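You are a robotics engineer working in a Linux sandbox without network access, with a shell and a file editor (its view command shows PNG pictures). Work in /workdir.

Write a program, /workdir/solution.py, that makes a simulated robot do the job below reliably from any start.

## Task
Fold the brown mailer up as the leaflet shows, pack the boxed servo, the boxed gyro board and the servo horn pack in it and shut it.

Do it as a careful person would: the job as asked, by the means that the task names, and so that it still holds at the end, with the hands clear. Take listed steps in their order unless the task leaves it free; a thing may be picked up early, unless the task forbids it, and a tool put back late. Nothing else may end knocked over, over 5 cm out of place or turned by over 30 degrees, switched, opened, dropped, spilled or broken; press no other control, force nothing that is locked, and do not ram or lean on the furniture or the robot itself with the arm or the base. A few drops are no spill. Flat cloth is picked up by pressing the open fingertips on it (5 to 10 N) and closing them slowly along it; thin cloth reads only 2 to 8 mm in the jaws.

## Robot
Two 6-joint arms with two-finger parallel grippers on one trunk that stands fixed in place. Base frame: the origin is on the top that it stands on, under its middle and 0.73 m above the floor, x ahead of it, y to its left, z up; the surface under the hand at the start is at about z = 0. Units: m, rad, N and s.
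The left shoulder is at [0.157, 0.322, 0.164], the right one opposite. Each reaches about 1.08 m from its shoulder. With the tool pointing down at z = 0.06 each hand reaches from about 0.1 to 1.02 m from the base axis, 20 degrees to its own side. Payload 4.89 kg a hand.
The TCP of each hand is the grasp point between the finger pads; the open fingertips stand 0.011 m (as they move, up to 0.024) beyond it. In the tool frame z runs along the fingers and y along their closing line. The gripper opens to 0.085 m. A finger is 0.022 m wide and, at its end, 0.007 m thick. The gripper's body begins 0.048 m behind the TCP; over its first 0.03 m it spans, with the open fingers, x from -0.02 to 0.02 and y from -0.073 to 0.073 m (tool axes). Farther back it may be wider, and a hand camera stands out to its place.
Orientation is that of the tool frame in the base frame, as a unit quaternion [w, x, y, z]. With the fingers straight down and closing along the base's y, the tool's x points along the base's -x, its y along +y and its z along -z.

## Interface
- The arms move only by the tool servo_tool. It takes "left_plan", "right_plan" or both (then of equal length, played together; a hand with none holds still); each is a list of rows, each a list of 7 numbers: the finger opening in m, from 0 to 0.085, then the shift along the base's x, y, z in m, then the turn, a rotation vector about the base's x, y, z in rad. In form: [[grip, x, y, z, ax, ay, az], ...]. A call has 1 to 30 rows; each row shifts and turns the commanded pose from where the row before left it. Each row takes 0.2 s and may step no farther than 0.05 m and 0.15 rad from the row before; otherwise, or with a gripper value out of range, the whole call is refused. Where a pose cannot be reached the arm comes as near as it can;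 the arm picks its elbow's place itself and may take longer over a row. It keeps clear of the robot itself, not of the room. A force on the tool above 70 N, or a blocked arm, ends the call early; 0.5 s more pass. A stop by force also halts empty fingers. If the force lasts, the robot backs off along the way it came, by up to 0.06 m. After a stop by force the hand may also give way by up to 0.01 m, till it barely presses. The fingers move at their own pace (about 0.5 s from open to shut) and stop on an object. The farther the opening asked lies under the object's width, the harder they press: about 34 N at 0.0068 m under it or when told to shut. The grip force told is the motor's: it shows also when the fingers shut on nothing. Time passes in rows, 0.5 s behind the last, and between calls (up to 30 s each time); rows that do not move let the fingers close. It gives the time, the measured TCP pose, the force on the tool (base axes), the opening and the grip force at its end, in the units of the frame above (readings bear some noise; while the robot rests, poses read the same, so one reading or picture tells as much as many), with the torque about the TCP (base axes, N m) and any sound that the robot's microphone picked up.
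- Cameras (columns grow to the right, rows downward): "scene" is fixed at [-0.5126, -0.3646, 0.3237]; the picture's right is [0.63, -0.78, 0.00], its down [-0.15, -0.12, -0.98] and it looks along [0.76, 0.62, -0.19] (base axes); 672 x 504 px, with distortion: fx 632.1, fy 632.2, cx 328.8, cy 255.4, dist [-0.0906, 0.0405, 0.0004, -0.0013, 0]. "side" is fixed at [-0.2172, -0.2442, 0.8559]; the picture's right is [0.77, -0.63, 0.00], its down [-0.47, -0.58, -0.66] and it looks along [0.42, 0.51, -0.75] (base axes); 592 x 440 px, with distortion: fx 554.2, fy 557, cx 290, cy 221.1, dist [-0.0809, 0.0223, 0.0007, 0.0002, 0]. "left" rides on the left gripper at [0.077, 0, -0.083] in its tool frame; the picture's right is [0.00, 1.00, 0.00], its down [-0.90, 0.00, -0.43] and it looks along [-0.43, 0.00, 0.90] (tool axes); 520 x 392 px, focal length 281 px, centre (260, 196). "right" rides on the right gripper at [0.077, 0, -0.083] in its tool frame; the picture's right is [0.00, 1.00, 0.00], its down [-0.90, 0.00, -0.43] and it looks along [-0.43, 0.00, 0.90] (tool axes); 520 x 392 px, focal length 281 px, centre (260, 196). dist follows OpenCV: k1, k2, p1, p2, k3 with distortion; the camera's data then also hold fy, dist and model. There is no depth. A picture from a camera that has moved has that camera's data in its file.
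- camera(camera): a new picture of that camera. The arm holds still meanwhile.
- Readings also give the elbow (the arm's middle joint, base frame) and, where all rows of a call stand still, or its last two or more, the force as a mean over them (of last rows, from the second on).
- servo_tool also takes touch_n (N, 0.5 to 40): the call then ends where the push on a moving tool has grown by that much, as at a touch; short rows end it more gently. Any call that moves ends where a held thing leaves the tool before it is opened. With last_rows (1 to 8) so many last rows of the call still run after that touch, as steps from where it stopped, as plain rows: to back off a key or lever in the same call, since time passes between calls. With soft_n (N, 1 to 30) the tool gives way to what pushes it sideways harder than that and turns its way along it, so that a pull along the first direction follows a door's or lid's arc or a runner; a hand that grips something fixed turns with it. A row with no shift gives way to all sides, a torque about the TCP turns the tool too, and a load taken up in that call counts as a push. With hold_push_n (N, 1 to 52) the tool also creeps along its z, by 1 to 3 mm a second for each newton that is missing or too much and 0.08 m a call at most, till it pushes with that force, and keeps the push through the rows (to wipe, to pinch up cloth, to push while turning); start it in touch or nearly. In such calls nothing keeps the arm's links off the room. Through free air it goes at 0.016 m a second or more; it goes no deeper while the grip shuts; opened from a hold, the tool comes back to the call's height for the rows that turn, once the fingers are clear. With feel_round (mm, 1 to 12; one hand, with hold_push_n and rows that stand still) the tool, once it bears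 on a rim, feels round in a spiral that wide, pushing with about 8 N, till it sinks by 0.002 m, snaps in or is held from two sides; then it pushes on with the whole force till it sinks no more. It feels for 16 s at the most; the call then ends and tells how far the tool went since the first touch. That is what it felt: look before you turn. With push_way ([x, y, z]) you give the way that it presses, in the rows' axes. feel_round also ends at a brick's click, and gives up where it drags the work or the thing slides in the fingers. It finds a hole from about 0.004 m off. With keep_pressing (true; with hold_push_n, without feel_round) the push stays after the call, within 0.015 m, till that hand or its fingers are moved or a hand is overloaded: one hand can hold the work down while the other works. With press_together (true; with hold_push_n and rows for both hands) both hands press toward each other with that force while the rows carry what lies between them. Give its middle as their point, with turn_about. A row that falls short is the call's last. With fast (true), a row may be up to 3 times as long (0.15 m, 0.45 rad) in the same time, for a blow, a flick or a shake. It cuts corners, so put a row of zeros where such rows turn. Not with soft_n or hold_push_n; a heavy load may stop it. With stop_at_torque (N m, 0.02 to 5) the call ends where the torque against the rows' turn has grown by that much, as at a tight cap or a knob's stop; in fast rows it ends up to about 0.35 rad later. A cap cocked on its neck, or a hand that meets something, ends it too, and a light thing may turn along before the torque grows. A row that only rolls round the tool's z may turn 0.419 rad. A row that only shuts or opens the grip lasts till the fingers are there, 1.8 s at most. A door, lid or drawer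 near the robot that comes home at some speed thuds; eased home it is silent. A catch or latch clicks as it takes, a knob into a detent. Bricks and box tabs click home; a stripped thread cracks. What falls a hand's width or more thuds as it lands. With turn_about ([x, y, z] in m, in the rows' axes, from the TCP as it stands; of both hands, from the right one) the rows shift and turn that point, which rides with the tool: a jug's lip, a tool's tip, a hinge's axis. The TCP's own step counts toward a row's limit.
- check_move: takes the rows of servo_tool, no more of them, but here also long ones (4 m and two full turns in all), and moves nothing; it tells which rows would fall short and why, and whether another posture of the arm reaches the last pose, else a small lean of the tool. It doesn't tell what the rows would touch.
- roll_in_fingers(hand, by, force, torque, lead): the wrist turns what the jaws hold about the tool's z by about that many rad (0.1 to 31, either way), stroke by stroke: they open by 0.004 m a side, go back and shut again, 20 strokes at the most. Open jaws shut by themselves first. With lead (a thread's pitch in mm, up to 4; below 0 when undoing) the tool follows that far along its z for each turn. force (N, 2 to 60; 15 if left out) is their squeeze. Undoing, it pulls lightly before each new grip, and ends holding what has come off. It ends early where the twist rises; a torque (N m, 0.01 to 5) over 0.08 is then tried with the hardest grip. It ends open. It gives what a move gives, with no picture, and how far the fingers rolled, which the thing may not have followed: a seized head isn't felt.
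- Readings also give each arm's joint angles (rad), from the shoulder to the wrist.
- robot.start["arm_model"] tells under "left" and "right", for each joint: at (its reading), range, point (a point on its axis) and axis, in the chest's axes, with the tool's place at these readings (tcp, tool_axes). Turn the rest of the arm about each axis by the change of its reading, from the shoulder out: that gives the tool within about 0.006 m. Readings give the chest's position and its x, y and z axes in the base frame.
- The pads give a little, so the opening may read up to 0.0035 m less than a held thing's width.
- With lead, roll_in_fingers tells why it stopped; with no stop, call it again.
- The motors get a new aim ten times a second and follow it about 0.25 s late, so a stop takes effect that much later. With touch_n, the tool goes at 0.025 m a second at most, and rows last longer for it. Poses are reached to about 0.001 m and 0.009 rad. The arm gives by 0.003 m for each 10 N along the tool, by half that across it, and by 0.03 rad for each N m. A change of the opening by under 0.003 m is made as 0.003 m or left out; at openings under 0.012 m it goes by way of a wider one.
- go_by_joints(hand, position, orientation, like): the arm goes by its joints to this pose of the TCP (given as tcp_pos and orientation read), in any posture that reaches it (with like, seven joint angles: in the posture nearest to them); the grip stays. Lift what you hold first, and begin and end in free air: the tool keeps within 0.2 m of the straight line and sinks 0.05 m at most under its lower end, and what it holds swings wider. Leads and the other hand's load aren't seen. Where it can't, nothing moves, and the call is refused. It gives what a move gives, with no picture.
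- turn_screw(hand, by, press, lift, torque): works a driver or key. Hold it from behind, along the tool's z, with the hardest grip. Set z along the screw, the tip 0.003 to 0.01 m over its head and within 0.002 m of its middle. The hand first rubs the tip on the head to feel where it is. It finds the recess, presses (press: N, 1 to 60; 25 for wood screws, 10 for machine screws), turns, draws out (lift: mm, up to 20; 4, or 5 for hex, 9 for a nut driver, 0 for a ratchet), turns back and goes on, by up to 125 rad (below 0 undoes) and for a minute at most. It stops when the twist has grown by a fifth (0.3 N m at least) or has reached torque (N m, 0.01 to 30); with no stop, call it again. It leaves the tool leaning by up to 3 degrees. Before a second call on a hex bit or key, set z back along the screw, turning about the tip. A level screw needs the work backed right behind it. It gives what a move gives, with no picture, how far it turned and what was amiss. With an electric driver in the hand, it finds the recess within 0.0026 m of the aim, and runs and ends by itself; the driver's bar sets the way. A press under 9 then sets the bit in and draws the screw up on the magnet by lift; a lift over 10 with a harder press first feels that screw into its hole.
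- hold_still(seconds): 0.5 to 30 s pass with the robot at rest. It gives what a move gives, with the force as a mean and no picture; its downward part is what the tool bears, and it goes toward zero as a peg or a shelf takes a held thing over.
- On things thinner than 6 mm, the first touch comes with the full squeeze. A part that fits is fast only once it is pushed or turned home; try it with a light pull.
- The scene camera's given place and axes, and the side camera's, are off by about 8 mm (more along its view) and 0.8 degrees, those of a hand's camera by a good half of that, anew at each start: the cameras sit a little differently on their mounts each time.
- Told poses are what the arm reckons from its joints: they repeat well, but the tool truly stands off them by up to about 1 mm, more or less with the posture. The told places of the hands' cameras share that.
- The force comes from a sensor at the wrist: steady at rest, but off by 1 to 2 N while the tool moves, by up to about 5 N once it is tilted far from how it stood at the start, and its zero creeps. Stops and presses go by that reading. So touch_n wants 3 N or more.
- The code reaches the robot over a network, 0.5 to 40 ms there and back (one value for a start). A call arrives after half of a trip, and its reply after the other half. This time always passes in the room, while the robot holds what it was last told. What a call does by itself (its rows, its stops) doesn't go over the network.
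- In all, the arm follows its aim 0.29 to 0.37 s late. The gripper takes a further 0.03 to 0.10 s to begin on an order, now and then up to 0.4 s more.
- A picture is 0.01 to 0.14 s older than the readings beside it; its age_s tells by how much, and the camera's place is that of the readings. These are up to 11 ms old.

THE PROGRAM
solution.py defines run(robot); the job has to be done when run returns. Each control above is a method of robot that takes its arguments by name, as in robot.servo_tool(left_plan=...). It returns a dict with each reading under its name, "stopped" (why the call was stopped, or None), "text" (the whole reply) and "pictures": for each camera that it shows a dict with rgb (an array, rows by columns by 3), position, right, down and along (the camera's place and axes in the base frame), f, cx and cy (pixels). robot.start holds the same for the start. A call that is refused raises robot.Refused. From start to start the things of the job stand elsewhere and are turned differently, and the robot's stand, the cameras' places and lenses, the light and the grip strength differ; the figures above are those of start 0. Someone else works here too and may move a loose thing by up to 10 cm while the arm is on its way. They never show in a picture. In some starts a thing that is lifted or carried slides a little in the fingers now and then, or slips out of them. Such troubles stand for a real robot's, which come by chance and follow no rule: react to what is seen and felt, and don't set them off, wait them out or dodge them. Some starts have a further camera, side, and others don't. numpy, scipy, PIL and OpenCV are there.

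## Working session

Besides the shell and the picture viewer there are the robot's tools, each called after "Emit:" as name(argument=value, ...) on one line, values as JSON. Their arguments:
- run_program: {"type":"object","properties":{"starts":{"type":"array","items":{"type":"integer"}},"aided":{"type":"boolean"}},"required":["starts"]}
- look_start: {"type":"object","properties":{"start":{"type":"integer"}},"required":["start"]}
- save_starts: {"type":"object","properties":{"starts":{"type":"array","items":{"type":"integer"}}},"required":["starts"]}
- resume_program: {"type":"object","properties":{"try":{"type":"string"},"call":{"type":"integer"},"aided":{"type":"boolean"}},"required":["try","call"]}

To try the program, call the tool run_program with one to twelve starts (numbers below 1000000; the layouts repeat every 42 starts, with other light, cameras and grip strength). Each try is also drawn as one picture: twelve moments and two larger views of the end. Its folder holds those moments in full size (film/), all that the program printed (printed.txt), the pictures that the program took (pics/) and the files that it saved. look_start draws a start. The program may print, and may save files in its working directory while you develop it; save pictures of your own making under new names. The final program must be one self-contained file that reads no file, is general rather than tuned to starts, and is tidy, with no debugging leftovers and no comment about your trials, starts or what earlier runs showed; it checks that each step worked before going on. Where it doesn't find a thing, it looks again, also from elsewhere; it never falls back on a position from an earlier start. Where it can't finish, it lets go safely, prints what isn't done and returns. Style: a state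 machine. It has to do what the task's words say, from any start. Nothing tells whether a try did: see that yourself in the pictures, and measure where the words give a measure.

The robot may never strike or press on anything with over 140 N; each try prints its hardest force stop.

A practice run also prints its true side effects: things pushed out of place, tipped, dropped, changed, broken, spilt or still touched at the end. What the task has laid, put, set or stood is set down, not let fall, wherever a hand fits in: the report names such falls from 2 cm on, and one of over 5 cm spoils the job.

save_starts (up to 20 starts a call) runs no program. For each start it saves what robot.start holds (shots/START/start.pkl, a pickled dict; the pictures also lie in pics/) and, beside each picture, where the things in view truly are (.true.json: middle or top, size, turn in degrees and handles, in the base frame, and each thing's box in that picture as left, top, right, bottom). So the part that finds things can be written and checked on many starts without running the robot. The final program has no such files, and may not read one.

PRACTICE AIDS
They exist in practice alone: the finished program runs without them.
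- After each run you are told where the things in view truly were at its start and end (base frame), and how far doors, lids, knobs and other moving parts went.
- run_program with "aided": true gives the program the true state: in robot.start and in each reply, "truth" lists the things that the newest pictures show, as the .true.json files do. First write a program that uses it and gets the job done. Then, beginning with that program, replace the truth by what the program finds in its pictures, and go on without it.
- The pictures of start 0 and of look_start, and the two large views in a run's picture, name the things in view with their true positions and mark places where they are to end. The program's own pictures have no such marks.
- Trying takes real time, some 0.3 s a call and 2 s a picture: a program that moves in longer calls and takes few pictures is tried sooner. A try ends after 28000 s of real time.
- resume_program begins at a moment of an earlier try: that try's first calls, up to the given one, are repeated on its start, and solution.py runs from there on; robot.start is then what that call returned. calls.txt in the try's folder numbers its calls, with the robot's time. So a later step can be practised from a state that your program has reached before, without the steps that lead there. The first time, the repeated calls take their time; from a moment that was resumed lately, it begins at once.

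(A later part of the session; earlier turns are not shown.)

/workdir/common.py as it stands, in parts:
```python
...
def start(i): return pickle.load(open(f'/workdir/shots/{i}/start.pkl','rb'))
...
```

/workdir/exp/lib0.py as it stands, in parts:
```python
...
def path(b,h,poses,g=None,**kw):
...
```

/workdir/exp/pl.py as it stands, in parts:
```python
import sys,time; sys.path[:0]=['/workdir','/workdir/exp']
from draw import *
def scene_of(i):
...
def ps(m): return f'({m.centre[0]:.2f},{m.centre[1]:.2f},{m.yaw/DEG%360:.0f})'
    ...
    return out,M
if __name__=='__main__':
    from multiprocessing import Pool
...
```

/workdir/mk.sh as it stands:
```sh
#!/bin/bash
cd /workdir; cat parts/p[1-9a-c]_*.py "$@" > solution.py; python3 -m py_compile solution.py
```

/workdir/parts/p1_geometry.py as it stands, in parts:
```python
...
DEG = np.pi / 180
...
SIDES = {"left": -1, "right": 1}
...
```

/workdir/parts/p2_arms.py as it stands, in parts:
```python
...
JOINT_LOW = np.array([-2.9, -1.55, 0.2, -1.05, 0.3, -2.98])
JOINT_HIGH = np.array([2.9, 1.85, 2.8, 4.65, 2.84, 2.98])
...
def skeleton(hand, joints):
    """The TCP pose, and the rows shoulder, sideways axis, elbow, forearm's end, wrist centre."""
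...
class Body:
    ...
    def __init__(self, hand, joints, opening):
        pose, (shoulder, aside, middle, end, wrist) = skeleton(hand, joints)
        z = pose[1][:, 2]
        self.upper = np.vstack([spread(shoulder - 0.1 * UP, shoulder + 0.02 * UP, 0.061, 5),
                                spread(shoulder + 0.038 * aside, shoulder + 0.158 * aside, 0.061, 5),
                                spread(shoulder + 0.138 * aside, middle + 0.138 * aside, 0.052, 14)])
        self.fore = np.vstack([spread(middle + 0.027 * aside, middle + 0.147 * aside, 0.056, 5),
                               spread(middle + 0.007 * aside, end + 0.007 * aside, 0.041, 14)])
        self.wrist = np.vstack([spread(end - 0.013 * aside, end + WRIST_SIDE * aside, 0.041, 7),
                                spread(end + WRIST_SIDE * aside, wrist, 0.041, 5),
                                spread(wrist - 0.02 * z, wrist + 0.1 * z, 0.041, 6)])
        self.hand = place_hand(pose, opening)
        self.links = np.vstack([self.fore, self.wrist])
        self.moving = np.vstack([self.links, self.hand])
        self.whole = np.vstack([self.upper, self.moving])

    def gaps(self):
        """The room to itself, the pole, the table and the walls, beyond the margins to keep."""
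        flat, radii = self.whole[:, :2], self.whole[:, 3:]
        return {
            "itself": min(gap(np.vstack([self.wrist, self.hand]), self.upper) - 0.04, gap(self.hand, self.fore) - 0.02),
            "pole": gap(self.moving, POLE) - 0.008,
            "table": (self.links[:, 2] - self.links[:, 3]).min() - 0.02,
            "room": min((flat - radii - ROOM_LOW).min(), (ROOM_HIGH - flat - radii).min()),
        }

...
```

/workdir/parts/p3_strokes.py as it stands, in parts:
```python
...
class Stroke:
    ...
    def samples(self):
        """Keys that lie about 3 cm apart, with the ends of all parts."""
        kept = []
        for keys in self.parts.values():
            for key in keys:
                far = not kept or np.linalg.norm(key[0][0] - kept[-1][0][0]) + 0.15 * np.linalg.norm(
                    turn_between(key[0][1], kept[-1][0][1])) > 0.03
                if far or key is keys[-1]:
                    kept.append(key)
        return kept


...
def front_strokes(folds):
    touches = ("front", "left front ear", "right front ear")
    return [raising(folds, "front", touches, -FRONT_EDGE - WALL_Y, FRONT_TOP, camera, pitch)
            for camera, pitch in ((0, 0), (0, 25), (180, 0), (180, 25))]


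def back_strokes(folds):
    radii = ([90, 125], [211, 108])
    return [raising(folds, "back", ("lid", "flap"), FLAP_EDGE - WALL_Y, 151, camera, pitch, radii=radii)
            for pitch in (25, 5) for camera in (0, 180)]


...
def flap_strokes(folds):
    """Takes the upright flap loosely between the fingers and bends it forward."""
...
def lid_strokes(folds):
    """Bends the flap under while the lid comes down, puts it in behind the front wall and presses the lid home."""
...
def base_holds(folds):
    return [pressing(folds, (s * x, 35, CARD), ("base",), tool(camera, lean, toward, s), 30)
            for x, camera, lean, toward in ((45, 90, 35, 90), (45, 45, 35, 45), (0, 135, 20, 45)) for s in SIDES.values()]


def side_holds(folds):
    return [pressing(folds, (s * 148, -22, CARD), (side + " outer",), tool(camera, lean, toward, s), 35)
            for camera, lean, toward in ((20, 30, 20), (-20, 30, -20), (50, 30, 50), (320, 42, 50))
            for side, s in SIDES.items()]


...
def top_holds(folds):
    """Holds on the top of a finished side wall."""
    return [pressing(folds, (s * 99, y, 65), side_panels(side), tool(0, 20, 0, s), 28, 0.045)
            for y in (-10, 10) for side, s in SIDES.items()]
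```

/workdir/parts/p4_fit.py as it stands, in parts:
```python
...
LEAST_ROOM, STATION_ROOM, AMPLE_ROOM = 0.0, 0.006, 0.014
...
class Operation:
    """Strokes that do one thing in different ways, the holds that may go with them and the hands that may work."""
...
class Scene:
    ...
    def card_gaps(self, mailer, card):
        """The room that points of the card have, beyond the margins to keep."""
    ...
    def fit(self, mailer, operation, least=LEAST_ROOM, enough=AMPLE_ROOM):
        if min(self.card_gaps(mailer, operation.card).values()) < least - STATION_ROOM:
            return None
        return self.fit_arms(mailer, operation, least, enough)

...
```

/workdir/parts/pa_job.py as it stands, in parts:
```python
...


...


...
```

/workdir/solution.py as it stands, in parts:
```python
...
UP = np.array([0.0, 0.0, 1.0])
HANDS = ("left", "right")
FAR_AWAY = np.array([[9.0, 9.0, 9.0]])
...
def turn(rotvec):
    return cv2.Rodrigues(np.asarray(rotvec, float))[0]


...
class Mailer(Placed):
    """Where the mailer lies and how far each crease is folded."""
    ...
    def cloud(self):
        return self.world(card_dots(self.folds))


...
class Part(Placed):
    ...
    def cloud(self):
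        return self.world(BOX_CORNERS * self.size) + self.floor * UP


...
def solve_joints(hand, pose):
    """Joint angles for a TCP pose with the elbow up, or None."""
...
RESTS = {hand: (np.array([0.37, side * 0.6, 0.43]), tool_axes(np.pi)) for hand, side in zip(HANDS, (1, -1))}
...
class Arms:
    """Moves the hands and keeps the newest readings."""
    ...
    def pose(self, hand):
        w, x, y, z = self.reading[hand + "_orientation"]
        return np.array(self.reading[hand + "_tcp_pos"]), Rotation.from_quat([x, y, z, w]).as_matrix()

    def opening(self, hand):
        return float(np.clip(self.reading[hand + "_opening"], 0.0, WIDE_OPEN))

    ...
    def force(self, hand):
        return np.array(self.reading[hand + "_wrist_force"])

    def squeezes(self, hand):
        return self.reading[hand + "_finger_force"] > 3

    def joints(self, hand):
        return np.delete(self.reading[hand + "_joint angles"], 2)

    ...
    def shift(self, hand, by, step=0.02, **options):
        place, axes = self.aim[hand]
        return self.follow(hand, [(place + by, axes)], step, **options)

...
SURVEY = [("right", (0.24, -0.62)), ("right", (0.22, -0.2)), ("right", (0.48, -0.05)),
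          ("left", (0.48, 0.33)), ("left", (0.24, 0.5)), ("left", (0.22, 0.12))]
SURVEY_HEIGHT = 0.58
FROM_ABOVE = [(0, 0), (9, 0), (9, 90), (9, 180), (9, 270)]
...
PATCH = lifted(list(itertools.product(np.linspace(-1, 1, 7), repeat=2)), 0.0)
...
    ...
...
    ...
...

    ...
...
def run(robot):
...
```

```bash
                joints = solve_joints(hand, pose)
                if joints is None:
                    continue
                shapes = np.vstack([Body(hand, joints, opening).whole, neighbour.whole, POLE])
                share = in_view(camera_pose(pose), points, shapes).mean()
                score = share - 0.1 * np.linalg.norm((joints - self.arms.joints(hand)) * JOINT_WEIGHT)
                if score > best[0] and space.room(joints) > 0.005:
                    best = score, share, hand, pose
        return best[1:]

    def settle_colours(self, pictures):
        self.greys = {hand: table_grey([picture for picture in pictures if picture.hand == hand]) for hand in HANDS}
        for picture in pictures:
            picture.balance(self.greys[picture.hand])

    def find_blank(self, pictures):
        """The flat mailer in pictures of the whole table, or None; it also shows how the cameras sit."""
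        spots = np.vstack([picture.ground(picture.pixels[::4, ::4])[(picture.card[::4, ::4] > 0.8) & (picture.clear[::4, ::4] > 0)]
                           for picture in pictures])
        spots = thinned(spots[(np.abs(spots[:, 0] - 0.25) < 0.3) & (np.abs(spots[:, 1]) < 0.9)], 0.01)
        for _ in range(3):
            if len(spots) < 100:
                break
            crowds = cKDTree(spots).query_ball_point(spots, 0.16, return_length=True)
            rough = search_mailer(pictures, Mailer(spots[crowds.argmax()], 0), 0.14, range(0, 360, 6))
            blank, agreement = fit_outline(pictures, rough)
            if agreement > 0.45:
                return fit_outline(pictures, blank, (4, 2.5, 2.5), mounts=self.mounts)[0]
            spots = spots[np.linalg.norm(spots - spots[crowds.argmax()], axis=1) > 0.2]
        return None


def best_part(pictures, name, scene, near=None):
    """The best sighting of a part on the table in the pictures, or None."""
    found = [(misfit + (0.01 * np.linalg.norm(part.centre - near.centre) if near else 0), part)
             for picture in pictures for misfit, part in find_parts(picture, name)
             if misfit < PART_MISFIT and scene.inset(part.centre) > -0.01]
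    if not found:
        return None
    part = min(found, key=lambda sighting: sighting[0])[1]
    return Part(name, part.centre, near.yaw + wrap(2 * (part.yaw - near.yaw)) / 2) if near else part
E
cat > parts/p9_work.py <<'E'


# ---------------------------------------------------------------- working

class Worker:
    """Carries strokes out, moves the mailer and the parts about, and keeps the scene up to date."""

    def __init__(self, robot):
        self.arms = Arms(robot)
        self.eyes = Eyes(self.arms)
        self.scene = None
        self.holder, self.hold = None, None
        self.carrier, self.load = None, None
        self.trails = {hand: [] for hand in HANDS}

    # moving

    def cloud(self):
        return self.scene.cloud() if self.scene else UNSEEN_ROOF

    def travel(self, hand, pose):
        self.trails[hand] = []
        for _ in range(3):
            arrived = self.arms.travel(hand, pose, self.cloud(), 0.035 if hand == self.carrier else 0.02)
            self.check_load()
            if arrived:
                return
        raise Trouble(f"the {hand} hand did not get to its place")

    def retire(self, hand):
        if self.arms.miss(hand, RESTS[hand]) > 0.01:
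            self.travel(hand, RESTS[hand])

    def go(self, hand, pose, opening=None):
        """Takes a hand to a pose, with the other one out of the way unless it holds the mailer."""
        if self.holder != other(hand):
            self.retire(other(hand))
        if opening is not None:
            self.arms.grip[hand] = opening
        self.travel(hand, pose)

    def through(self, hand, keys, step, **options):
        """Goes through (pose, opening) keys; card that slips off the fingers on the way is no reason to stop."""
        self.trails[hand] += keys
        for _ in range(8):
            poses, openings = zip(*keys)
            if self.arms.follow(hand, poses, step, None if hand == self.carrier else openings, **options):
                return
            self.check_load()
            if "left the tool" not in self.arms.reading["stopped"]:
                break
            reached = np.argmin([self.arms.miss(hand, pose) + abs(self.arms.opening(hand) - opening) for pose, opening in keys])
            keys = keys[min(reached + 1, len(keys) - 1):]
        misses = [self.arms.miss(hand, pose) for pose, _ in self.trails[hand]]
        del self.trails[hand][max(1, int(np.argmin(misses))):]
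        raise Trouble(f"the {hand} hand was stopped")

    def play(self, hand, keys, step=0.02, frame=None, shift=0.0, **options):
        placed = [((frame or self.scene.mailer).place(pose), opening) for pose, opening, _ in keys]
        self.through(hand, [((place + shift, axes), opening) for (place, axes), opening in placed], step, **options)

    def feel_down(self, hand, depth, force=4):
        if self.arms.shift(hand, -depth * UP, 0.002, touch_n=force):
            raise Trouble(f"the {hand} hand felt nothing under it")

    def approach(self, hand, stroke):
        """Comes to the start of a stroke on the mailer, with a last glance at it on the way."""
        pose, opening, _ = stroke.parts["come"][0]
        self.go(hand, self.scene.mailer.place(pose), None if hand == self.carrier else opening)
        self.glance(hand)
        self.play(hand, stroke.parts["come"])

    def leave(self, hand, stroke):
        self.play(hand, stroke.parts["leave"], 0.025)
        self.trails[hand] = []

    def back_out(self):
        """Puts down what is carried, and takes both hands out of the mailer the way they went in."""
        if self.carrier:
            self.put_aside()
        for hand in sorted(HANDS, key=lambda name: name == self.holder):
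            if hand == self.holder:
                self.release()
            elif self.trails[hand]:
                poses, openings = zip(*self.trails[hand][::-1])
                self.trails[hand], self.arms.aim[hand] = [], self.arms.pose(hand)
                self.arms.follow(hand, poses, 0.012, openings)

    # looking

    def view(self, points, distance, slants, hands=HANDS):
        """A picture of the points from the best free place, or None."""
        if self.holder:
            neighbours = {other(self.holder): self.arms.body(self.holder)}
            share, hand, pose = self.eyes.best_view(neighbours, points, distance, slants, self.cloud())
            if share < 0.8:
                self.release()
        if not self.holder:
            neighbours = {hand: RESTING[other(hand)] for hand in hands}
            share, hand, pose = self.eyes.best_view(neighbours, points, distance, slants, self.cloud())
        if hand is None:
            return None
        self.go(hand, pose)
        return self.eyes.take(hand)

    def survey(self, slants):
        """Finds the table, what stands on it, the flat mailer and the parts."""
        for hand in HANDS:
            self.arms.shift(hand, max(0.0, RESTS[hand][0][2] - self.arms.aim[hand][0][2]) * UP, 0.045)
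        pairs = []
        for hand, spot in SURVEY:
            first = self.view(np.array([*spot, 0.0]) + 0.28 * PATCH, SURVEY_HEIGHT, slants, (hand,))
            if first:
                place, axes = self.arms.aim[hand]
                self.arms.follow(hand, [(place + [-0.035, 0.035, 0], axes)] * 2, 0.03)
                pairs.append((first, self.eyes.take(hand)))
        pictures = [picture for pair in pairs for picture in pair]
        self.eyes.settle_colours(pictures)
        blank = self.eyes.find_blank(pictures)
        if blank is None:
            raise Trouble("the mailer is not in sight")
        standing = np.vstack([standing_points(*pair) for pair in pairs])
        table = Scene(table_bounds(pictures[::2], blank), FAR_AWAY, blank)
        parts = {name: part for name in PARTS for part in [best_part(pictures, name, table)] if part}
        known = cKDTree(np.vstack([blank.cloud()] + [part.cloud() for part in parts.values()])[:, :2])
        standing = standing[(standing[:, 2] > 0.07) | (known.query(standing[:, :2])[0] > 0.015)]
        self.scene = Scene((table.low, table.high), obstacle_cloud(standing), blank)
        self.scene.parts = parts

    def glance(self, hand):
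        """Corrects the mailer's place by a picture from where the hand is."""
        expected = self.scene.mailer
        found, agreement = fit_outline([self.eyes.take(hand)], expected, (14, 6, 3))
        if agreement > 0.5 and found.apart(expected) < 0.008:
            self.scene.mailer = found

    def look(self, **expected):
        """Measures where the mailer lies, and the folds that should have come to these angles."""
        mailer = self.scene.mailer = Mailer(self.scene.mailer.centre, self.scene.mailer.yaw, self.scene.mailer.folds | expected)
        picture = self.view(mailer.cloud()[::8], 0.42, FROM_ABOVE)
        rough = mailer
        if not any(mailer.folds.values()):
            rough = search_mailer([picture], mailer, 0.06, range(-28, 29, 4))
        self.scene.mailer, agreement = fit_outline([picture], rough, (14, 6, 3), tuple(expected))

    def find_part(self, name):
        """Looks for a part where it was last, and then all over the table."""
        last = self.scene.parts.pop(name, None)
        spots = [(last.centre[:2], 0.4)] if last else []
        spots += [(spot, 0.5) for _, spot in SURVEY]
        for slants in (FROM_ABOVE, FROM_AROUND):
            for spot, distance in spots:
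                picture = self.view(np.array([*spot, 0.0]) + 0.4 * distance * PATCH, distance, slants)
                part = picture and best_part([picture], name, self.scene, last)
                if part:
                    self.scene.parts[name] = part
                    return part
        raise Trouble(f"the {name} is not in sight")

    # holding and moving the mailer

    def take_hold(self, hand, hold):
        if (hand, hold.spot) == (self.holder, self.hold and self.hold.spot):
            return
        self.release()
        self.approach(hand, hold)
        self.holder, self.hold = hand, hold
        if "press" in hold.notes:
            self.arms.shift(hand, -0.02 * UP, 0.004, touch_n=5)
            self.arms.stand(hand, 6, hold_push_n=hold.notes["press"], keep_pressing=True, push_way=[0, 0, -1])
            held = self.arms.force(hand)[2] > 0.5 * hold.notes["press"]
        else:
            self.arms.set_grip(hand, 0.0, 3)
            held = 0.0012 < self.arms.opening(hand) < 0.006
        if not held:
            raise Trouble("the mailer is not held")

    def release(self):
        if self.holder:
            hand, keys = self.holder, self.hold.parts["come"]
            self.holder, self.hold = None, None
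            self.arms.set_grip(hand, keys[0][1], 3)
            self.play(hand, keys[::-1], 0.03)
            self.trails[hand] = []

    def prepare(self, operation, *later):
        """A fit for an operation, with the mailer moved to where there is one and the parts out of the way."""
        scene, fit = self.scene, None
        if self.holder:
            kept = [hold for hold in operation.holds if hold.spot == self.hold.spot]
            fit = kept and scene.fit(scene.mailer, Operation(operation.strokes, kept, (other(self.holder),)), 0.003)
        fit = fit or scene.fit(scene.mailer, operation)
        if not fit:
            self.carry(operation, *later)
            fit = scene.fit(scene.mailer, operation, -0.004)
            if not fit:
                raise Trouble("the arms have no room")
        self.clear_away(footprint(scene.mailer, fit, operation.card))
        if fit.hold:
            self.take_hold(other(fit.hand), fit.hold)
        else:
            self.release()
        return fit

    def carry(self, *operations):
        """Slides the mailer, held by its front wall, to the nearest place that suits the operations."""
        self.release()
        for count in range(len(operations), 0, -1):
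            for station in itertools.islice(self.scene.stations(operations[:count], 3), 6):
                plan = self.scene.plan_carry(station)
                if plan:
                    fit, places = plan
                    low = card_dots(station.folds)
                    self.clear_away(np.vstack([place.world(low[low[:, 2] < 30]) for place in places]))
                    self.take_hold(fit.hand, fit.stroke)
                    grip = fit.stroke.parts["hold"][0][0]
                    arrived = self.arms.follow(fit.hand, [place.place(grip) for place in places], 0.014)
                    stand = min(places, key=lambda place: self.arms.miss(fit.hand, place.place(grip)))
                    self.scene.mailer = Mailer(stand.centre, stand.yaw, self.scene.mailer.folds)
                    if not arrived or not self.arms.squeezes(fit.hand):
                        raise Trouble("the mailer did not come along")
                    self.release()
                    return
        raise Trouble("there is no place with room for the arms")

    def push_blank(self, fit):
        hand, stroke = fit.hand, fit.stroke
        self.approach(hand, stroke)
        self.feel_down(hand, 0.016)
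        self.play(hand, stroke.parts["push"], 0.01, hold_push_n=4, push_way=[0, 0, -1])
        self.leave(hand, stroke)

    # handling the parts

    def clear_away(self, busy):
        """Parks the parts that lie in the way."""
        tree = cKDTree(busy[:, :2])
        for name, part in list(self.scene.parts.items()):
            if tree.query(part.cloud()[:, :2])[0].min() < 0.025:
                self.park(name, busy)

    def park(self, name, busy=FAR_AWAY):
        self.release()
        plan = self.scene.plan_parking(self.scene.parts[name], busy)
        if plan is None:
            raise Trouble(f"the {name} cannot be moved")
        grasp, place = plan
        self.pick(name, grasp)
        self.set_on_table(place)

    def pick(self, name, grasp):
        hand, keys, span = grasp.hand, grasp.stroke.parts["come"], grasp.stroke.notes["span"]
        expected = self.scene.parts[name]
        self.go(hand, expected.place(keys[0][0]), keys[0][1])
        part = best_part([self.eyes.take(hand)], name, self.scene, expected)
        if part is None or np.linalg.norm(part.centre - expected.centre) > 0.02:
            self.find_part(name)
            raise Trouble(f"the {name} has been moved")
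        self.scene.parts[name] = part
        if not self.scene.fit_grasp(part, [grasp.stroke], (hand,)):
            raise Trouble(f"the {name} lies out of this grasp's reach")
        self.play(hand, keys, frame=part)
        self.arms.set_grip(hand, span - 0.004, 4)
        if not self.arms.squeezes(hand) or abs(self.arms.opening(hand) - span) > 0.005:
            raise Trouble(f"the {name} is not in the fingers")
        self.carrier, self.load = hand, (name, grasp.stroke)
        del self.scene.parts[name]
        self.play(hand, keys[::-1], frame=part)
        self.check_load()

    def check_load(self):
        """Notes a part that has slipped out of the fingers as lying under the hand."""
        hand = self.carrier
        if hand and not self.arms.squeezes(hand):
            name = self.load[0]
            self.carrier, self.load, self.trails[hand] = None, None, self.trails[hand][:1]
            self.scene.parts[name] = Part(name, self.arms.tip(hand), 0.0)
            raise Trouble(f"the {name} has slipped out")

    def set_down(self, frame, keys, opening):
        """Lowers the carried part along the keys till it bears, and lets go of it."""
        hand = self.carrier
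        self.play(hand, keys, frame=frame)
        self.arms.shift(hand, -0.022 * UP, 0.002, touch_n=3)
        self.check_load()
        self.carrier, self.load = None, None
        self.arms.set_grip(hand, opening, 3)

    def set_on_table(self, place):
        hand, (name, stroke) = self.carrier, self.load
        first, _, (last, opening, folds) = keys = stroke.parts["come"]
        self.go(hand, place.place(first[0]))
        self.set_down(place, [first, ((last[0] + 0.012 * UP, last[1]), opening, folds)], opening)
        self.scene.parts[name] = place
        self.play(hand, keys[-2::-1], frame=place)
        self.trails[hand] = []

    def put_aside(self):
        """Sets the carried part down on the nearest free place of the table."""
        hand, (name, stroke) = self.carrier, self.load
        self.through(hand, self.trails[hand][:1] or [(self.arms.pose(hand), 0.0)], 0.012)
        place = self.scene.free_place(Part(name, self.arms.tip(hand), 0.0), hand, stroke, FAR_AWAY)
        if place is None:
            raise Trouble(f"there is no free place for the {name}")
        self.set_on_table(place)
E
cat > parts/pa_job.py <<'E'


# ---------------------------------------------------------------- the job

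STANDING = 72.0
CREASE_TIME = 6.0
# Where each part is set down across the mailer, and where it is pushed to.
BERTHS = {"servo horn pack": (26, 51), "boxed gyro board": (-26, -50), "boxed servo": (1, 1)}
TRIES = 5


def ear_operation(folds, side, wall):
    strokes = back_ear_strokes if wall == "back" else front_ear_strokes
    return Operation(strokes(folds, side), front_holds(folds, side))


def side_operation(strokes, folds, side):
    return Operation(strokes(folds, side), front_holds(folds, side))


class Job(Worker):
    """A state machine: each state does one step, and what is then seen decides on the next state."""

    def __init__(self, robot):
        super().__init__(robot)
        self.locked, self.packed = set(), set()
        self.station = None
        self.upright = False
        self.tries = Counter()

    @property
    def folds(self):
        return self.scene.mailer.folds

    def next_state(self):
        """The first step that is not done, as its name and what it is about; None when all is done."""
        if self.scene is None:
            return "search",
        folds = self.folds
        for name in PARTS:
            if name not in self.scene.parts and name not in self.packed:
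                return "seek", name
        if folds["front"] < STANDING:
            return ("raise_front",) if self.scene.fit(self.scene.mailer, self.front_operation(), 0.002) else ("place_blank",)
        if folds["back"] < STANDING:
            return "raise_back",
        sides = sorted(SIDES, key=lambda side: -SIDES[side] * np.cos(self.scene.mailer.yaw))
        for side in sides:
            for wall in ("back", "front"):
                if folds[f"{side} {wall} ear"] < STANDING:
                    return "fold_ear", side, wall
        for side in sides:
            if side not in self.locked:
                if folds[side + " outer"] < 25:
                    return "lift_side", side
                return ("roll_side", side) if self.upright or self.locked else ("right_back", side)
        for name in BERTHS:
            if name not in self.packed:
                return "pack", name
        for side in sides:
            if folds[side + " wing"] < STANDING:
                return "fold_wing", side
        if folds["lid"] < 86:
            return ("bend_flap",) if folds["flap"] < 25 else ("shut_lid",)
        return None

    def run(self):
        try:
            while state := self.next_state():
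                self.tries[state] += 1
                if self.tries[state] > (30 if state[0] == "place_blank" else TRIES):
                    raise Trouble(f"{' '.join(state)} did not work")
                print(*state)
                try:
                    getattr(self, state[0])(*state[1:])
                except Trouble as trouble:
                    print(f"  {trouble}")
                    self.recover()
            print("The mailer is packed and shut.")
        except Trouble as trouble:
            print(f"Not done: {trouble}.")
        self.back_out()
        for hand in HANDS:
            self.retire(hand)

    def recover(self):
        self.back_out()
        if self.scene:
            self.look()

    # states

    def search(self):
        self.survey(FROM_ABOVE if self.tries["search",] % 2 else FROM_AROUND)

    def seek(self, name):
        self.find_part(name)

    def front_operation(self):
        return Operation(front_strokes(self.folds), base_holds(self.folds))

    def place_blank(self):
        """One push of the flat blank toward a place where both arms have room to raise the front wall."""
        scene, operation = self.scene, self.front_operation()
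        for station in itertools.chain(filter(None, [self.station]), itertools.islice(scene.stations([operation], 5), 4)):
            plan = scene.plan_pushes(station, operation)
            if plan:
                break
        else:
            raise Trouble("the blank cannot be pushed to a place with room for the arms")
        self.station = station
        self.clear_away(np.vstack([footprint(places[0], fit) for fit, places in plan]
                                  + [place.world(FLAT_CARD) for _, places in plan for place in places]))
        fit, places = plan[0]
        self.push_blank(fit)
        scene.mailer = places[-1]
        self.look()

    def crease(self, fit, step=0.008, seconds=CREASE_TIME):
        """Folds a panel beyond its place, keeps it there a while so that the crease sets, and lets it come back."""
        self.play(fit.hand, fit.stroke.parts["fold"], step)
        self.arms.wait(seconds)
        self.play(fit.hand, fit.stroke.parts["back"])
        self.leave(fit.hand, fit.stroke)
        return {name: angle for name, angle in fit.stroke.parts["leave"][-1][2].items() if angle != fit.stroke.folds[name]}

    def raise_panel(self, fit, force):
        """Finds a flat panel's edge by touch, works the fingers under it and folds it up."""
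        hand, stroke, mailer = fit.hand, fit.stroke, self.scene.mailer
        self.approach(hand, stroke)
        if "walk" in stroke.parts:
            self.feel_down(hand, 0.016)
            inward = mailer.axes @ stroke.notes["inward"]
            self.arms.stand(hand, 16, hold_push_n=force, push_way=inward.tolist())
            offset = self.arms.pose(hand)[0] - self.scene.mailer.place(stroke.parts["felt"][0][0])[0]
            if abs(offset @ inward) > 0.007:
                raise Trouble("the card's edge was not felt")
            self.play(hand, stroke.parts["walk"], shift=offset)
        return self.crease(fit)

    def raise_front(self):
        expected = self.raise_panel(self.prepare(self.front_operation()), 10)
        self.release()
        self.look(**expected)

    def raise_back(self):
        expected = self.raise_panel(self.prepare(Operation(back_strokes(self.folds), side_holds(self.folds))), 9)
        self.release()
        self.look(**expected)

    def fold_ear(self, side, wall):
        later = [ear_operation(self.folds | {side + " back ear": 95}, side, "front")] if wall == "back" else []
        fit = self.prepare(ear_operation(self.folds, side, wall), *later)
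        self.approach(fit.hand, fit.stroke)
        self.look(**self.crease(fit, 0.006))

    def lift_side(self, side):
        lifted_folds = self.folds | {side + " outer": 40}
        fit = self.prepare(side_operation(lift_strokes, self.folds, side), side_operation(roll_strokes, lifted_folds, side),
                           side_operation(upright_strokes, lifted_folds, side))
        self.look(**self.raise_panel(fit, 7))

    def right_back(self, side):
        fit = self.prepare(side_operation(upright_strokes, self.folds, side), side_operation(roll_strokes, self.folds, side))
        self.approach(fit.hand, fit.stroke)
        expected = self.crease(fit, 0.006, 2)
        self.upright = True
        self.look(**expected)

    def roll_side(self, side):
        """Rolls the inner wall over the ears, draws it down till its tabs click, and presses it home."""
        fit = self.prepare(side_operation(roll_strokes, self.folds, side))
        hand, stroke, arms = fit.hand, fit.stroke, self.arms
        self.approach(hand, stroke)
        clicks = arms.clicks
        self.play(hand, stroke.parts["fold"], 0.008)
        self.play(hand, stroke.parts["shut"], 0.005)
        arms.set_grip(hand, 0.0, 3)
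        for _ in range(3):
            arms.set_grip(hand, PINCH_OPEN, 3)
            self.play(hand, stroke.parts["leave"][:1], 0.004, shift=0.003 * UP)
            arms.set_grip(hand, 0.007, 3)
            for _ in range(4):
                if arms.clicks < clicks + 2:
                    arms.shift(hand, -0.003 * UP, 0.001)
            if arms.clicks >= clicks + 2:
                break
        arms.set_grip(hand, PINCH_OPEN, 3)
        self.leave(hand, stroke)
        self.play(hand, stroke.parts["seat"], 0.01)
        arms.shift(hand, -0.016 * UP, 0.002, touch_n=4)
        arms.stand(hand, 8, hold_push_n=18, push_way=[0, 0, -1])
        arms.shift(hand, 0.05 * UP)
        self.trails[hand] = []
        if arms.clicks > clicks:
            self.locked.add(side)
        self.scene.mailer.folds.update({name: 90.0 for name in (*side_panels(side), side + " front ear", side + " back ear", "front", "back")})
        self.look()

    def pack(self, name):
        scene = self.scene
        hands = [hand for hand in HANDS if scene.fit_grasp(scene.parts[name], packing_grasps(name), (hand,))]
        if not hands:
            self.park(name)
            return
        fit = self.prepare(Operation(packing_strokes(self.folds, name, *BERTHS[name]), hands=hands))
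        grasp = scene.fit_grasp(scene.parts[name], packing_grasps(name), (fit.hand,))
        if not grasp:
            raise Trouble(f"the {name} is out of reach")
        self.pick(name, grasp)
        hand, keys = fit.hand, fit.stroke.parts
        self.go(hand, scene.mailer.place(keys["come"][0][0]))
        self.glance(hand)
        self.set_down(scene.mailer, keys["come"][:-1], keys["leave"][0][1])
        if "push" in keys:
            self.play(hand, keys["leave"][:1])
            self.play(hand, keys["push"][:1], 0.01)
            self.play(hand, keys["push"][1:], 0.008)
            self.trails[hand] = []
        else:
            self.leave(hand, fit.stroke)
        self.packed.add(name)
        self.look()

    def fold_wing(self, side):
        fit = self.prepare(side_operation(wing_strokes, self.folds, side))
        self.approach(fit.hand, fit.stroke)
        self.look(**self.crease(fit))

    def bend_flap(self):
        holds = top_holds(self.folds)
        fit = self.prepare(Operation(flap_strokes(self.folds), holds), Operation(lid_strokes(self.folds | {"flap": 40}), holds))
        self.approach(fit.hand, fit.stroke)
        self.arms.set_grip(fit.hand, fit.stroke.parts["fold"][0][1], 3)
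        self.look(flap=self.crease(fit, seconds=3)["flap"])

    def shut_lid(self):
        fit = self.prepare(Operation(lid_strokes(self.folds), top_holds(self.folds)))
        hand, keys = fit.hand, fit.stroke.parts
        self.approach(hand, fit.stroke)
        self.play(hand, keys["fold"] + keys["back"], 0.006)
        self.play(hand, keys["shut"], 0.005)
        self.arms.shift(hand, -0.008 * UP, 0.002, touch_n=6)
        self.leave(hand, fit.stroke)
        self.release()
        self.look(lid=90.0, flap=90.0)


def run(robot):
    Job(robot).run()
E
python3 - <<'E'
p='/workdir/parts/p4_fit.py'; s=open(p).read()
i=s.index('    def plan_parking')
s=s[:i]+'''    def free_place(self, part, hand, stroke, busy):
        """A place out of the busy ones and far from the work, where this grasp can set a part down; or None."""
        taken = cKDTree(np.vstack([busy, self.cloud(without=part.name), POLE[:4, :3]])[:, :2])
        spots = [np.array([x, y]) for x in np.arange(0.16, 0.56, 0.04) for y in np.arange(-0.72, 0.7, 0.04)]
        spots = [spot for spot in spots if self.inset(spot) > 0.06 and taken.query(spot)[0] > 0.085]
        spots.sort(key=lambda spot: 0.25 * np.linalg.norm(spot - part.centre[:2]) - min(0.6, np.linalg.norm(spot - (0.25, -0.05))))
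        for spot, angle in itertools.product(spots, (0, 45, -45, 90, -90, 135, -135, 180)):
            place = Part(part.name, spot, part.yaw + angle * DEG)
            if all(self.fit_grasp(place, strokes, (hand,)) for strokes in ([stroke], packing_grasps(part.name))):
                return place
        return None

    def plan_parking(self, part, busy):
        """A grasp of a part and a free place for it, or None."""
        for hand in sorted(HANDS, key=lambda name: np.linalg.norm(part.centre - foot_of(name))):
            grasp = self.fit_grasp(part, any_grasps(part.name), (hand,))
            place = grasp and self.free_place(part, hand, grasp.stroke, busy)
            if place:
                return grasp, place
        return None
'''
s=s.replace('''    def fit_grasp(self, part, strokes, hands=HANDS):
        things = cKDTree(upstanding(self.cloud(without=part.name)))
''','''    def fit_grasp(self, part, strokes, hands=HANDS):
        things = cKDTree(upstanding(self.cloud(without=part.name)), balanced_tree=False, compact_nodes=False)
''')
open(p,'w').write(s)
p='/workdir/parts/p3_strokes.py'; s=open(p).read()
s=s.replace('''    @cached_property
    def samples(self):''','''    @cached_property
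    def spot(self):
        """Tells a hold from other holds."""
        place, axes = self.parts["come"][-1][0]
        return tuple(np.round([*place, *axes.flat], 4))

    @cached_property
    def samples(self):''')
open(p,'w').write(s)
p='/workdir/parts/p1_geometry.py'; s=open(p).read()
s=s.replace('from collections import namedtuple','from collections import Counter, namedtuple')
open(p,'w').write(s)
E
sed -i 's/p\[1-9\]_/p[1-9a-c]_/' mk.sh; ./mk.sh; wc -l solution.py
```

```text
2212 solution.py
```

```bash
cd /workdir && cat > exp/mock.py <<'E'
import sys,time,io,contextlib,traceback; sys.path[:0]=['/workdir','/workdir/exp']
from pl import *
import solution as SOL
from common import start
class MockRobot:
    def __init__(s,i):
        st=start(i); s.start={k:v for k,v in st.items() if k!='pictures'}; a=Arms(s); s.p={h:a.pose(h) for h in HANDS}; s.w={h:0.085 for h in HANDS}; s.t=0; s.calls=0; s.pics=0; s.F={h:0 for h in HANDS}; s.worst=1
    def read(s,stopped=None,text=''):
        r={'t':s.t,'stopped':stopped,'text':text}; s.calls+=1
        for h in HANDS:
            q=solve_joints(h,s.p[h]); assert q is not None,('IK',h,s.p[h])
            x,y,z,w=Rotation.from_matrix(s.p[h][1]).as_quat()
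            r.update({h+'_tcp_pos':s.p[h][0],h+'_orientation':[w,x,y,z],h+'_opening':s.w[h] or 0.003,h+'_finger_force':10,h+'_wrist_force':[0,0,s.F[h]],h+'_joint angles':np.insert(q,2,0)})
        return r
    def hold_still(s,seconds): s.t+=seconds; return s.read()
    def servo_tool(s,left_plan=None,right_plan=None,touch_n=None,hold_push_n=None,push_way=None,keep_pressing=False):
        h='left' if left_plan else 'right'; plan=left_plan or right_plan; assert 1<=len(plan)<=30; went=0; s.t+=0.5; s.F[h]=30*keep_pressing
        for row in plan:
            assert 0<=row[0]<=0.085 and np.linalg.norm(row[1:4])<=0.05 and np.linalg.norm(row[4:])<=0.15,row
            s.p[h]=(s.p[h][0]+row[1:4],turn(row[4:])@s.p[h][1]); s.w[h]=row[0]; s.t+=0.2; went+=np.linalg.norm(row[1:4])
            assert solve_joints(h,s.p[h]) is not None,'IK row'
            if touch_n and went>0.008: return s.read('touch')
        if hold_push_n and push_way[2]==0: s.p[h]=(s.p[h][0]+0.009*np.array(push_way),s.p[h][1])
        return s.read(text='heard: click, click' if row[0]==0.007 else '')
class MockJob(Job):
    def survey(s,slants):
        for hand in HANDS: s.arms.shift(hand,max(0.0,RESTS[hand][0][2]-s.arms.aim[hand][0][2])*UP,0.045)
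        for hand,spot in SURVEY if s.full else ():
            if not s.view(np.array([*spot,0.0])+0.28*PATCH,SURVEY_HEIGHT,slants,(hand,)): print('  NO VIEW',hand,spot)
        s.scene=scene_of(s.i)
    def glance(s,hand): s.arms.robot.pics+=1
    def look(s,**ex):
        m=s.scene.mailer; d=np.zeros(3)
        if not any(m.folds.values()) and not ex: d=s.rng.normal(size=3)*[0.008,0.008,0.06]
        m=s.scene.mailer=Mailer(m.centre[:2]+d[:2],m.yaw+d[2],m.folds|ex)
        if s.full and not s.view(m.cloud()[::8],0.42,FROM_ABOVE): print('  NO VIEW')
    def carry(s,*ops):
        t=time.time(); Job.carry(s,*ops); print(f'  carried {ps(s.scene.mailer)} {time.time()-t:.0f}s')
    def park(s,name,busy=FAR_AWAY):
        t=time.time(); Job.park(s,name,busy); print(f'  parked {name[-5:]} {ps(s.scene.parts[name])} {time.time()-t:.0f}s')
    def prepare(s,op,*l):
        f=Job.prepare(s,op,*l); print(f'  [{f.hand[0]}{op.strokes.index(f.stroke)} {f.room*1000:.0f}]'); return f
def one(a):
    i,full=a
    R=MockRobot(i); J=MockJob(R); J.i=i; J.full=full; J.rng=np.random.default_rng(i); t=time.time()
    def take(h): R.pics+=1; return True
    J.eyes.take=take; SOL.best_part=lambda pics,name,scene,near=None: near
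    out=io.StringIO()
    with contextlib.redirect_stdout(out):
        try: J.run()
        except Exception: traceback.print_exc(file=out)
    txt=out.getvalue(); open(f'/tmp/mock_{i}.txt','w').write(txt)
    L=txt.split('\n'); bad=[l.strip() for l in L if l.startswith('  ') and not l.startswith(('  [','  carried','  parked'))]
    return f"{i} cpu {time.time()-t:.0f} sim {R.t:.0f} calls {R.calls} pics {R.pics} push {txt.count('place_blank')} park {txt.count('parked')} carry {txt.count('carried')} | {L[-2][:60]} {dict(Counter(bad))}"
if __name__=='__main__':
    from multiprocessing import Pool
    full='full' in sys.argv; ids=[int(a) for a in sys.argv[1:] if a.isdigit()] or range(42)
    for o in Pool(2).imap(one,[(i,full) for i in ids]): print(o[:900],flush=True)
E
OMP_NUM_THREADS=1 timeout 550 python3 exp/mock.py 0 23 full; tr '\n' ';' < /tmp/mock_0.txt | tr -s ' '
```

```text
0 cpu 135 sim 282 calls 86 pics 21 push 3 park 2 carry 0 | Not done: raise_back did not work. {'NO VIEW': 1, 'there is no place with room for the arms': 5}
23 cpu 5 sim 142 calls 47 pics 13 push 2 park 1 carry 0 | AssertionError: IK row {'File "/workdir/exp/mock.py", line 50, in one': 1, 'try: J.run()': 1, '~~~~~^^': 1, 'File "/workdir/solution.py", line 2037, in run': 1, 'getattr(self, state[0])(*state[1:])': 1, '~~~~~~~~~~~~~~~~~~~~~~~^^^^^^^^^^^^': 1, 'File "/workdir/solution.py", line 2104, in raise_front': 1, 'expected = self.raise_panel(self.prepare(self.front_operation()), 10)': 1, 'File "/workdir/solution.py", line 2100, in raise_panel': 1, 'self.play(hand, stroke.parts["walk"], shift=offset)': 1, '~~~~~~~~~^^^^^^^^^^^^^^^^^^^^^^^^^^^^^^^^^^^^^^^^^^': 1, 'File "/workdir/solution.py", line 1717, in play': 1, 'self.through(hand, [((place + shift, axes), opening) for (place, axes), opening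 in placed], step, **options)': 1, '~~~~~~~~~~~~^^^^^^^^^^^^^^^^^^^^^^^^^^^^^^^^^^^^^^^^^^^^^^^^^^^^^^^^^^^^^^^^^^^^^^^^^^^^^^^^^^^^^^^^^^^^^^^^': 1,
search;place_blank; parked pack (0.32,-0.44,231) 2s; parked servo (0.48,-0.40,132) 2s;place_blank; NO VIEW;place_blank;raise_front; [l2 11];raise_back; there is no place with room for the arms;raise_back; there is no place with room for the arms;raise_back; there is no place with room for the arms;raise_back; there is no place with room for the arms;raise_back; there is no place with room for the arms;Not done: raise_back did not work.;
```

```bash
cd /workdir && python3 - <<'E'
p='/workdir/parts/p3_strokes.py'; s=open(p).read()
s=s.replace("np.linalg.norm(key[0][0] - kept[-1][0][0]) + 0.15 * np.linalg.norm(","np.linalg.norm(key[0][0] - kept[-1][0][0]) + 0.25 * np.linalg.norm(")
open(p,'w').write(s)
p='/workdir/parts/p2_arms.py'; s=open(p).read()
s=s.replace('''        pose, (shoulder, aside, middle, end, wrist) = skeleton(hand, joints)
        z = pose[1][:, 2]
''','''        pose, (shoulder, aside, middle, end, wrist) = skeleton(hand, joints)
        z = pose[1][:, 2]
        self.joints = joints
''')
s=s.replace('''            "itself": min(''','''            "joints": 0.15 * np.minimum(self.joints - JOINT_LOW, JOINT_HIGH - self.joints).min() - 0.01,
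            "itself": min(''')
open(p,'w').write(s)
E
./mk.sh; cat > exp/fm2.py <<'E'
import sys,time; sys.path[:0]=['/workdir','/workdir/exp']
from pl import *
from multiprocessing import Pool
def allf(*names): return {s+' '+n:90 for s in SIDES for n in names}
def ops_for(what):
    f=Mailer((0,0),0).folds
    if what=='front': return f,[Operation(front_strokes(f),base_holds(f))]
    f=f|{'front':86}
    if what=='back': return f,[Operation(back_strokes(f),side_holds(f))]
    f=f|{'back':85}; s=what.split('_')[0]
    if what.endswith('ears'): return f,[ear_operation(f,s,'back'),ear_operation(f|{s+' back ear':95},s,'front')]
    f=f|allf('back ear','front ear')
    if what.endswith('side'):
        g=f|{s+' outer':40}
        return f,[side_operation(lift_strokes,f,s),side_operation(roll_strokes,g,s),side_operation(upright_strokes,g,s)]
    f=f|allf('outer','top','inner')|{'back':90}
    if what.endswith('wing'): return f,[side_operation(wing_strokes,f,s)]
    f=f|allf('wing'); H=top_holds(f)
    return f,[Operation(flap_strokes(f),H),Operation(lid_strokes(f|{'flap':40}),H)]
def cell(a):
    m=Mailer(a[:2],a[2]*DEG,F)
    if any(min(S.card_gaps(m,op.card).values())<0 for op in OPS): return a,' '
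    fits=[]
    for op in OPS:
        fits.append(S.fit(m,op,STATION_ROOM,STATION_ROOM))
        if not fits[-1]: return a,'.'
    return a,fits[0].hand[0].upper()
if __name__=='__main__':
  for what in sys.argv[2:]:
    S=scene_of(int(sys.argv[1])); F,OPS=ops_for(what)
    xs=np.arange(0.12,0.45,0.04).round(2); ys=np.arange(-0.32,0.17,0.08).round(2); yaws=range(0,360,15); t=time.time()
    R=dict(Pool(2).map(cell,[(x,y,yaw) for x in xs for y in ys for yaw in yaws],chunksize=8))
    print(what,round(time.time()-t)); print('x\\y  '+' '.join(f'{y:<24.2f}' for y in ys[::-1]))
    for x in xs[::-1]: print(f'{x:.2f} '+'|'.join(''.join(R[x,y,yaw] for yaw in yaws) for y in ys[::-1]),flush=True)
E
OMP_NUM_THREADS=1 python3 exp/fm2.py 0 back left_ears right_ears
```

```text
back 5
x\y  0.16                     0.08                     0.00                     -0.08                    -0.16                    -0.24                    -0.32                   
0.44                         |                        |                        |                        |           .R..         |   .        .........   |...         ..... ... ..
0.40                         |                        |                        |                        |             ..         |   .         ....   .   |                        
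0.36                         |                        |                        |                        |              .         |                        |                        
0.32                         |                        |                        |                        |                        |                        |                        
0.28                         |                        |                        |                        |                        |                        |                        
0.24                         |                        |                        |                R       |                        |                        |                        
0.20                         |                        |                        |                        |                        |                        |                        
0.16                         |                        |                        |                        |                        |                        |                        
0.12                         |                        |                        |                        |                        |                        |                        
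left_ears 10
x\y  0.16                     0.08                     0.00                     -0.08                    -0.16                    -0.24                    -0.32                   
0.44                         |                        |                        |.          ..          L|...      ......      RLR|.....................L..|.....RR.................
0.40                         |                        |                        |.        ....        R.L|...     R......     .LL.|.... .RRR... .......L...|.    RRRR.    ..........
0.36                         |                        |                        |.      ..R...      .....|...    RRR.....    ...L.|..     RRR.    .........|       RR      .........
0.32                   .     |      ..          ..    |      .RR.        ....  |.     .RRR...     ......|...    RRRR.      .L....|.       RR      ...L....|                ........
0.28                  ...    |     ....        ....   |     ...R..      ...... |.    ...RR...    .......|...     RRR.     .......|.                .......|                 ...... 
0.24                 ...     |    .. ...      ......  |    ....R..     ....... |.   .. .RR...   ........|...      RR       ......|.                 ......|                  ..... 
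0.20             . .....     |  . .   ..    . ....    |   .....RR     .......  | ....   . RR .   .... ..|...               ......|.                  .....|                        
0.16           ........      |        .RR      ..     |    .....       .....   |  ...             ..    |...                .....|.                   ....|                        
0.12           ...           |        .R              |                        |   ..                   |...                     |.                     ..|                        
right_ears 9
x\y  0.16                     0.08                     0.00                     -0.08                    -0.16                    -0.24                    -0.32                   
0.44                         |                        |                        |.          ..          .|...      ......      ...|.........L.........R....|...................R....
0.40                         |                        |                        |.        .L..        ...|...     .......     ....|.... ...L... ......R....|.    ...L.    ..........
0.36                         |                        |                        |.      ..L...      .R...|...    ........    .R...|..     LL..    .........|       L.      .........
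0.32                   .     |      ..          RR    |      ....        ..R.  |.     .......     ......|...    .....      ......|.       L.      ........|                ........
0.28                  .R.    |     ....        ..R.   |     ......      ...RR. |.    ........    ....R..|...     ....     .......|.                .......|                 ...... 
0.24                 ...     |    .. ...      ....R.  |    .......     .....R. |.   .. ......   ........|...      ..       ......|.                 ......|                  ..... 
0.20             . .....     |  . .   ..    . ....    |   .......     .......  | ....   . .. .   .... R.|...               ......|.                  .....|                        
0.16           ........      |        ...      ..     |    .....       .....   |  .L.             ..    |...                ...L.|.                   ....|                        
0.12           ...           |        ..              |                        |   L.                   |...                     |.                     ..|                        
```

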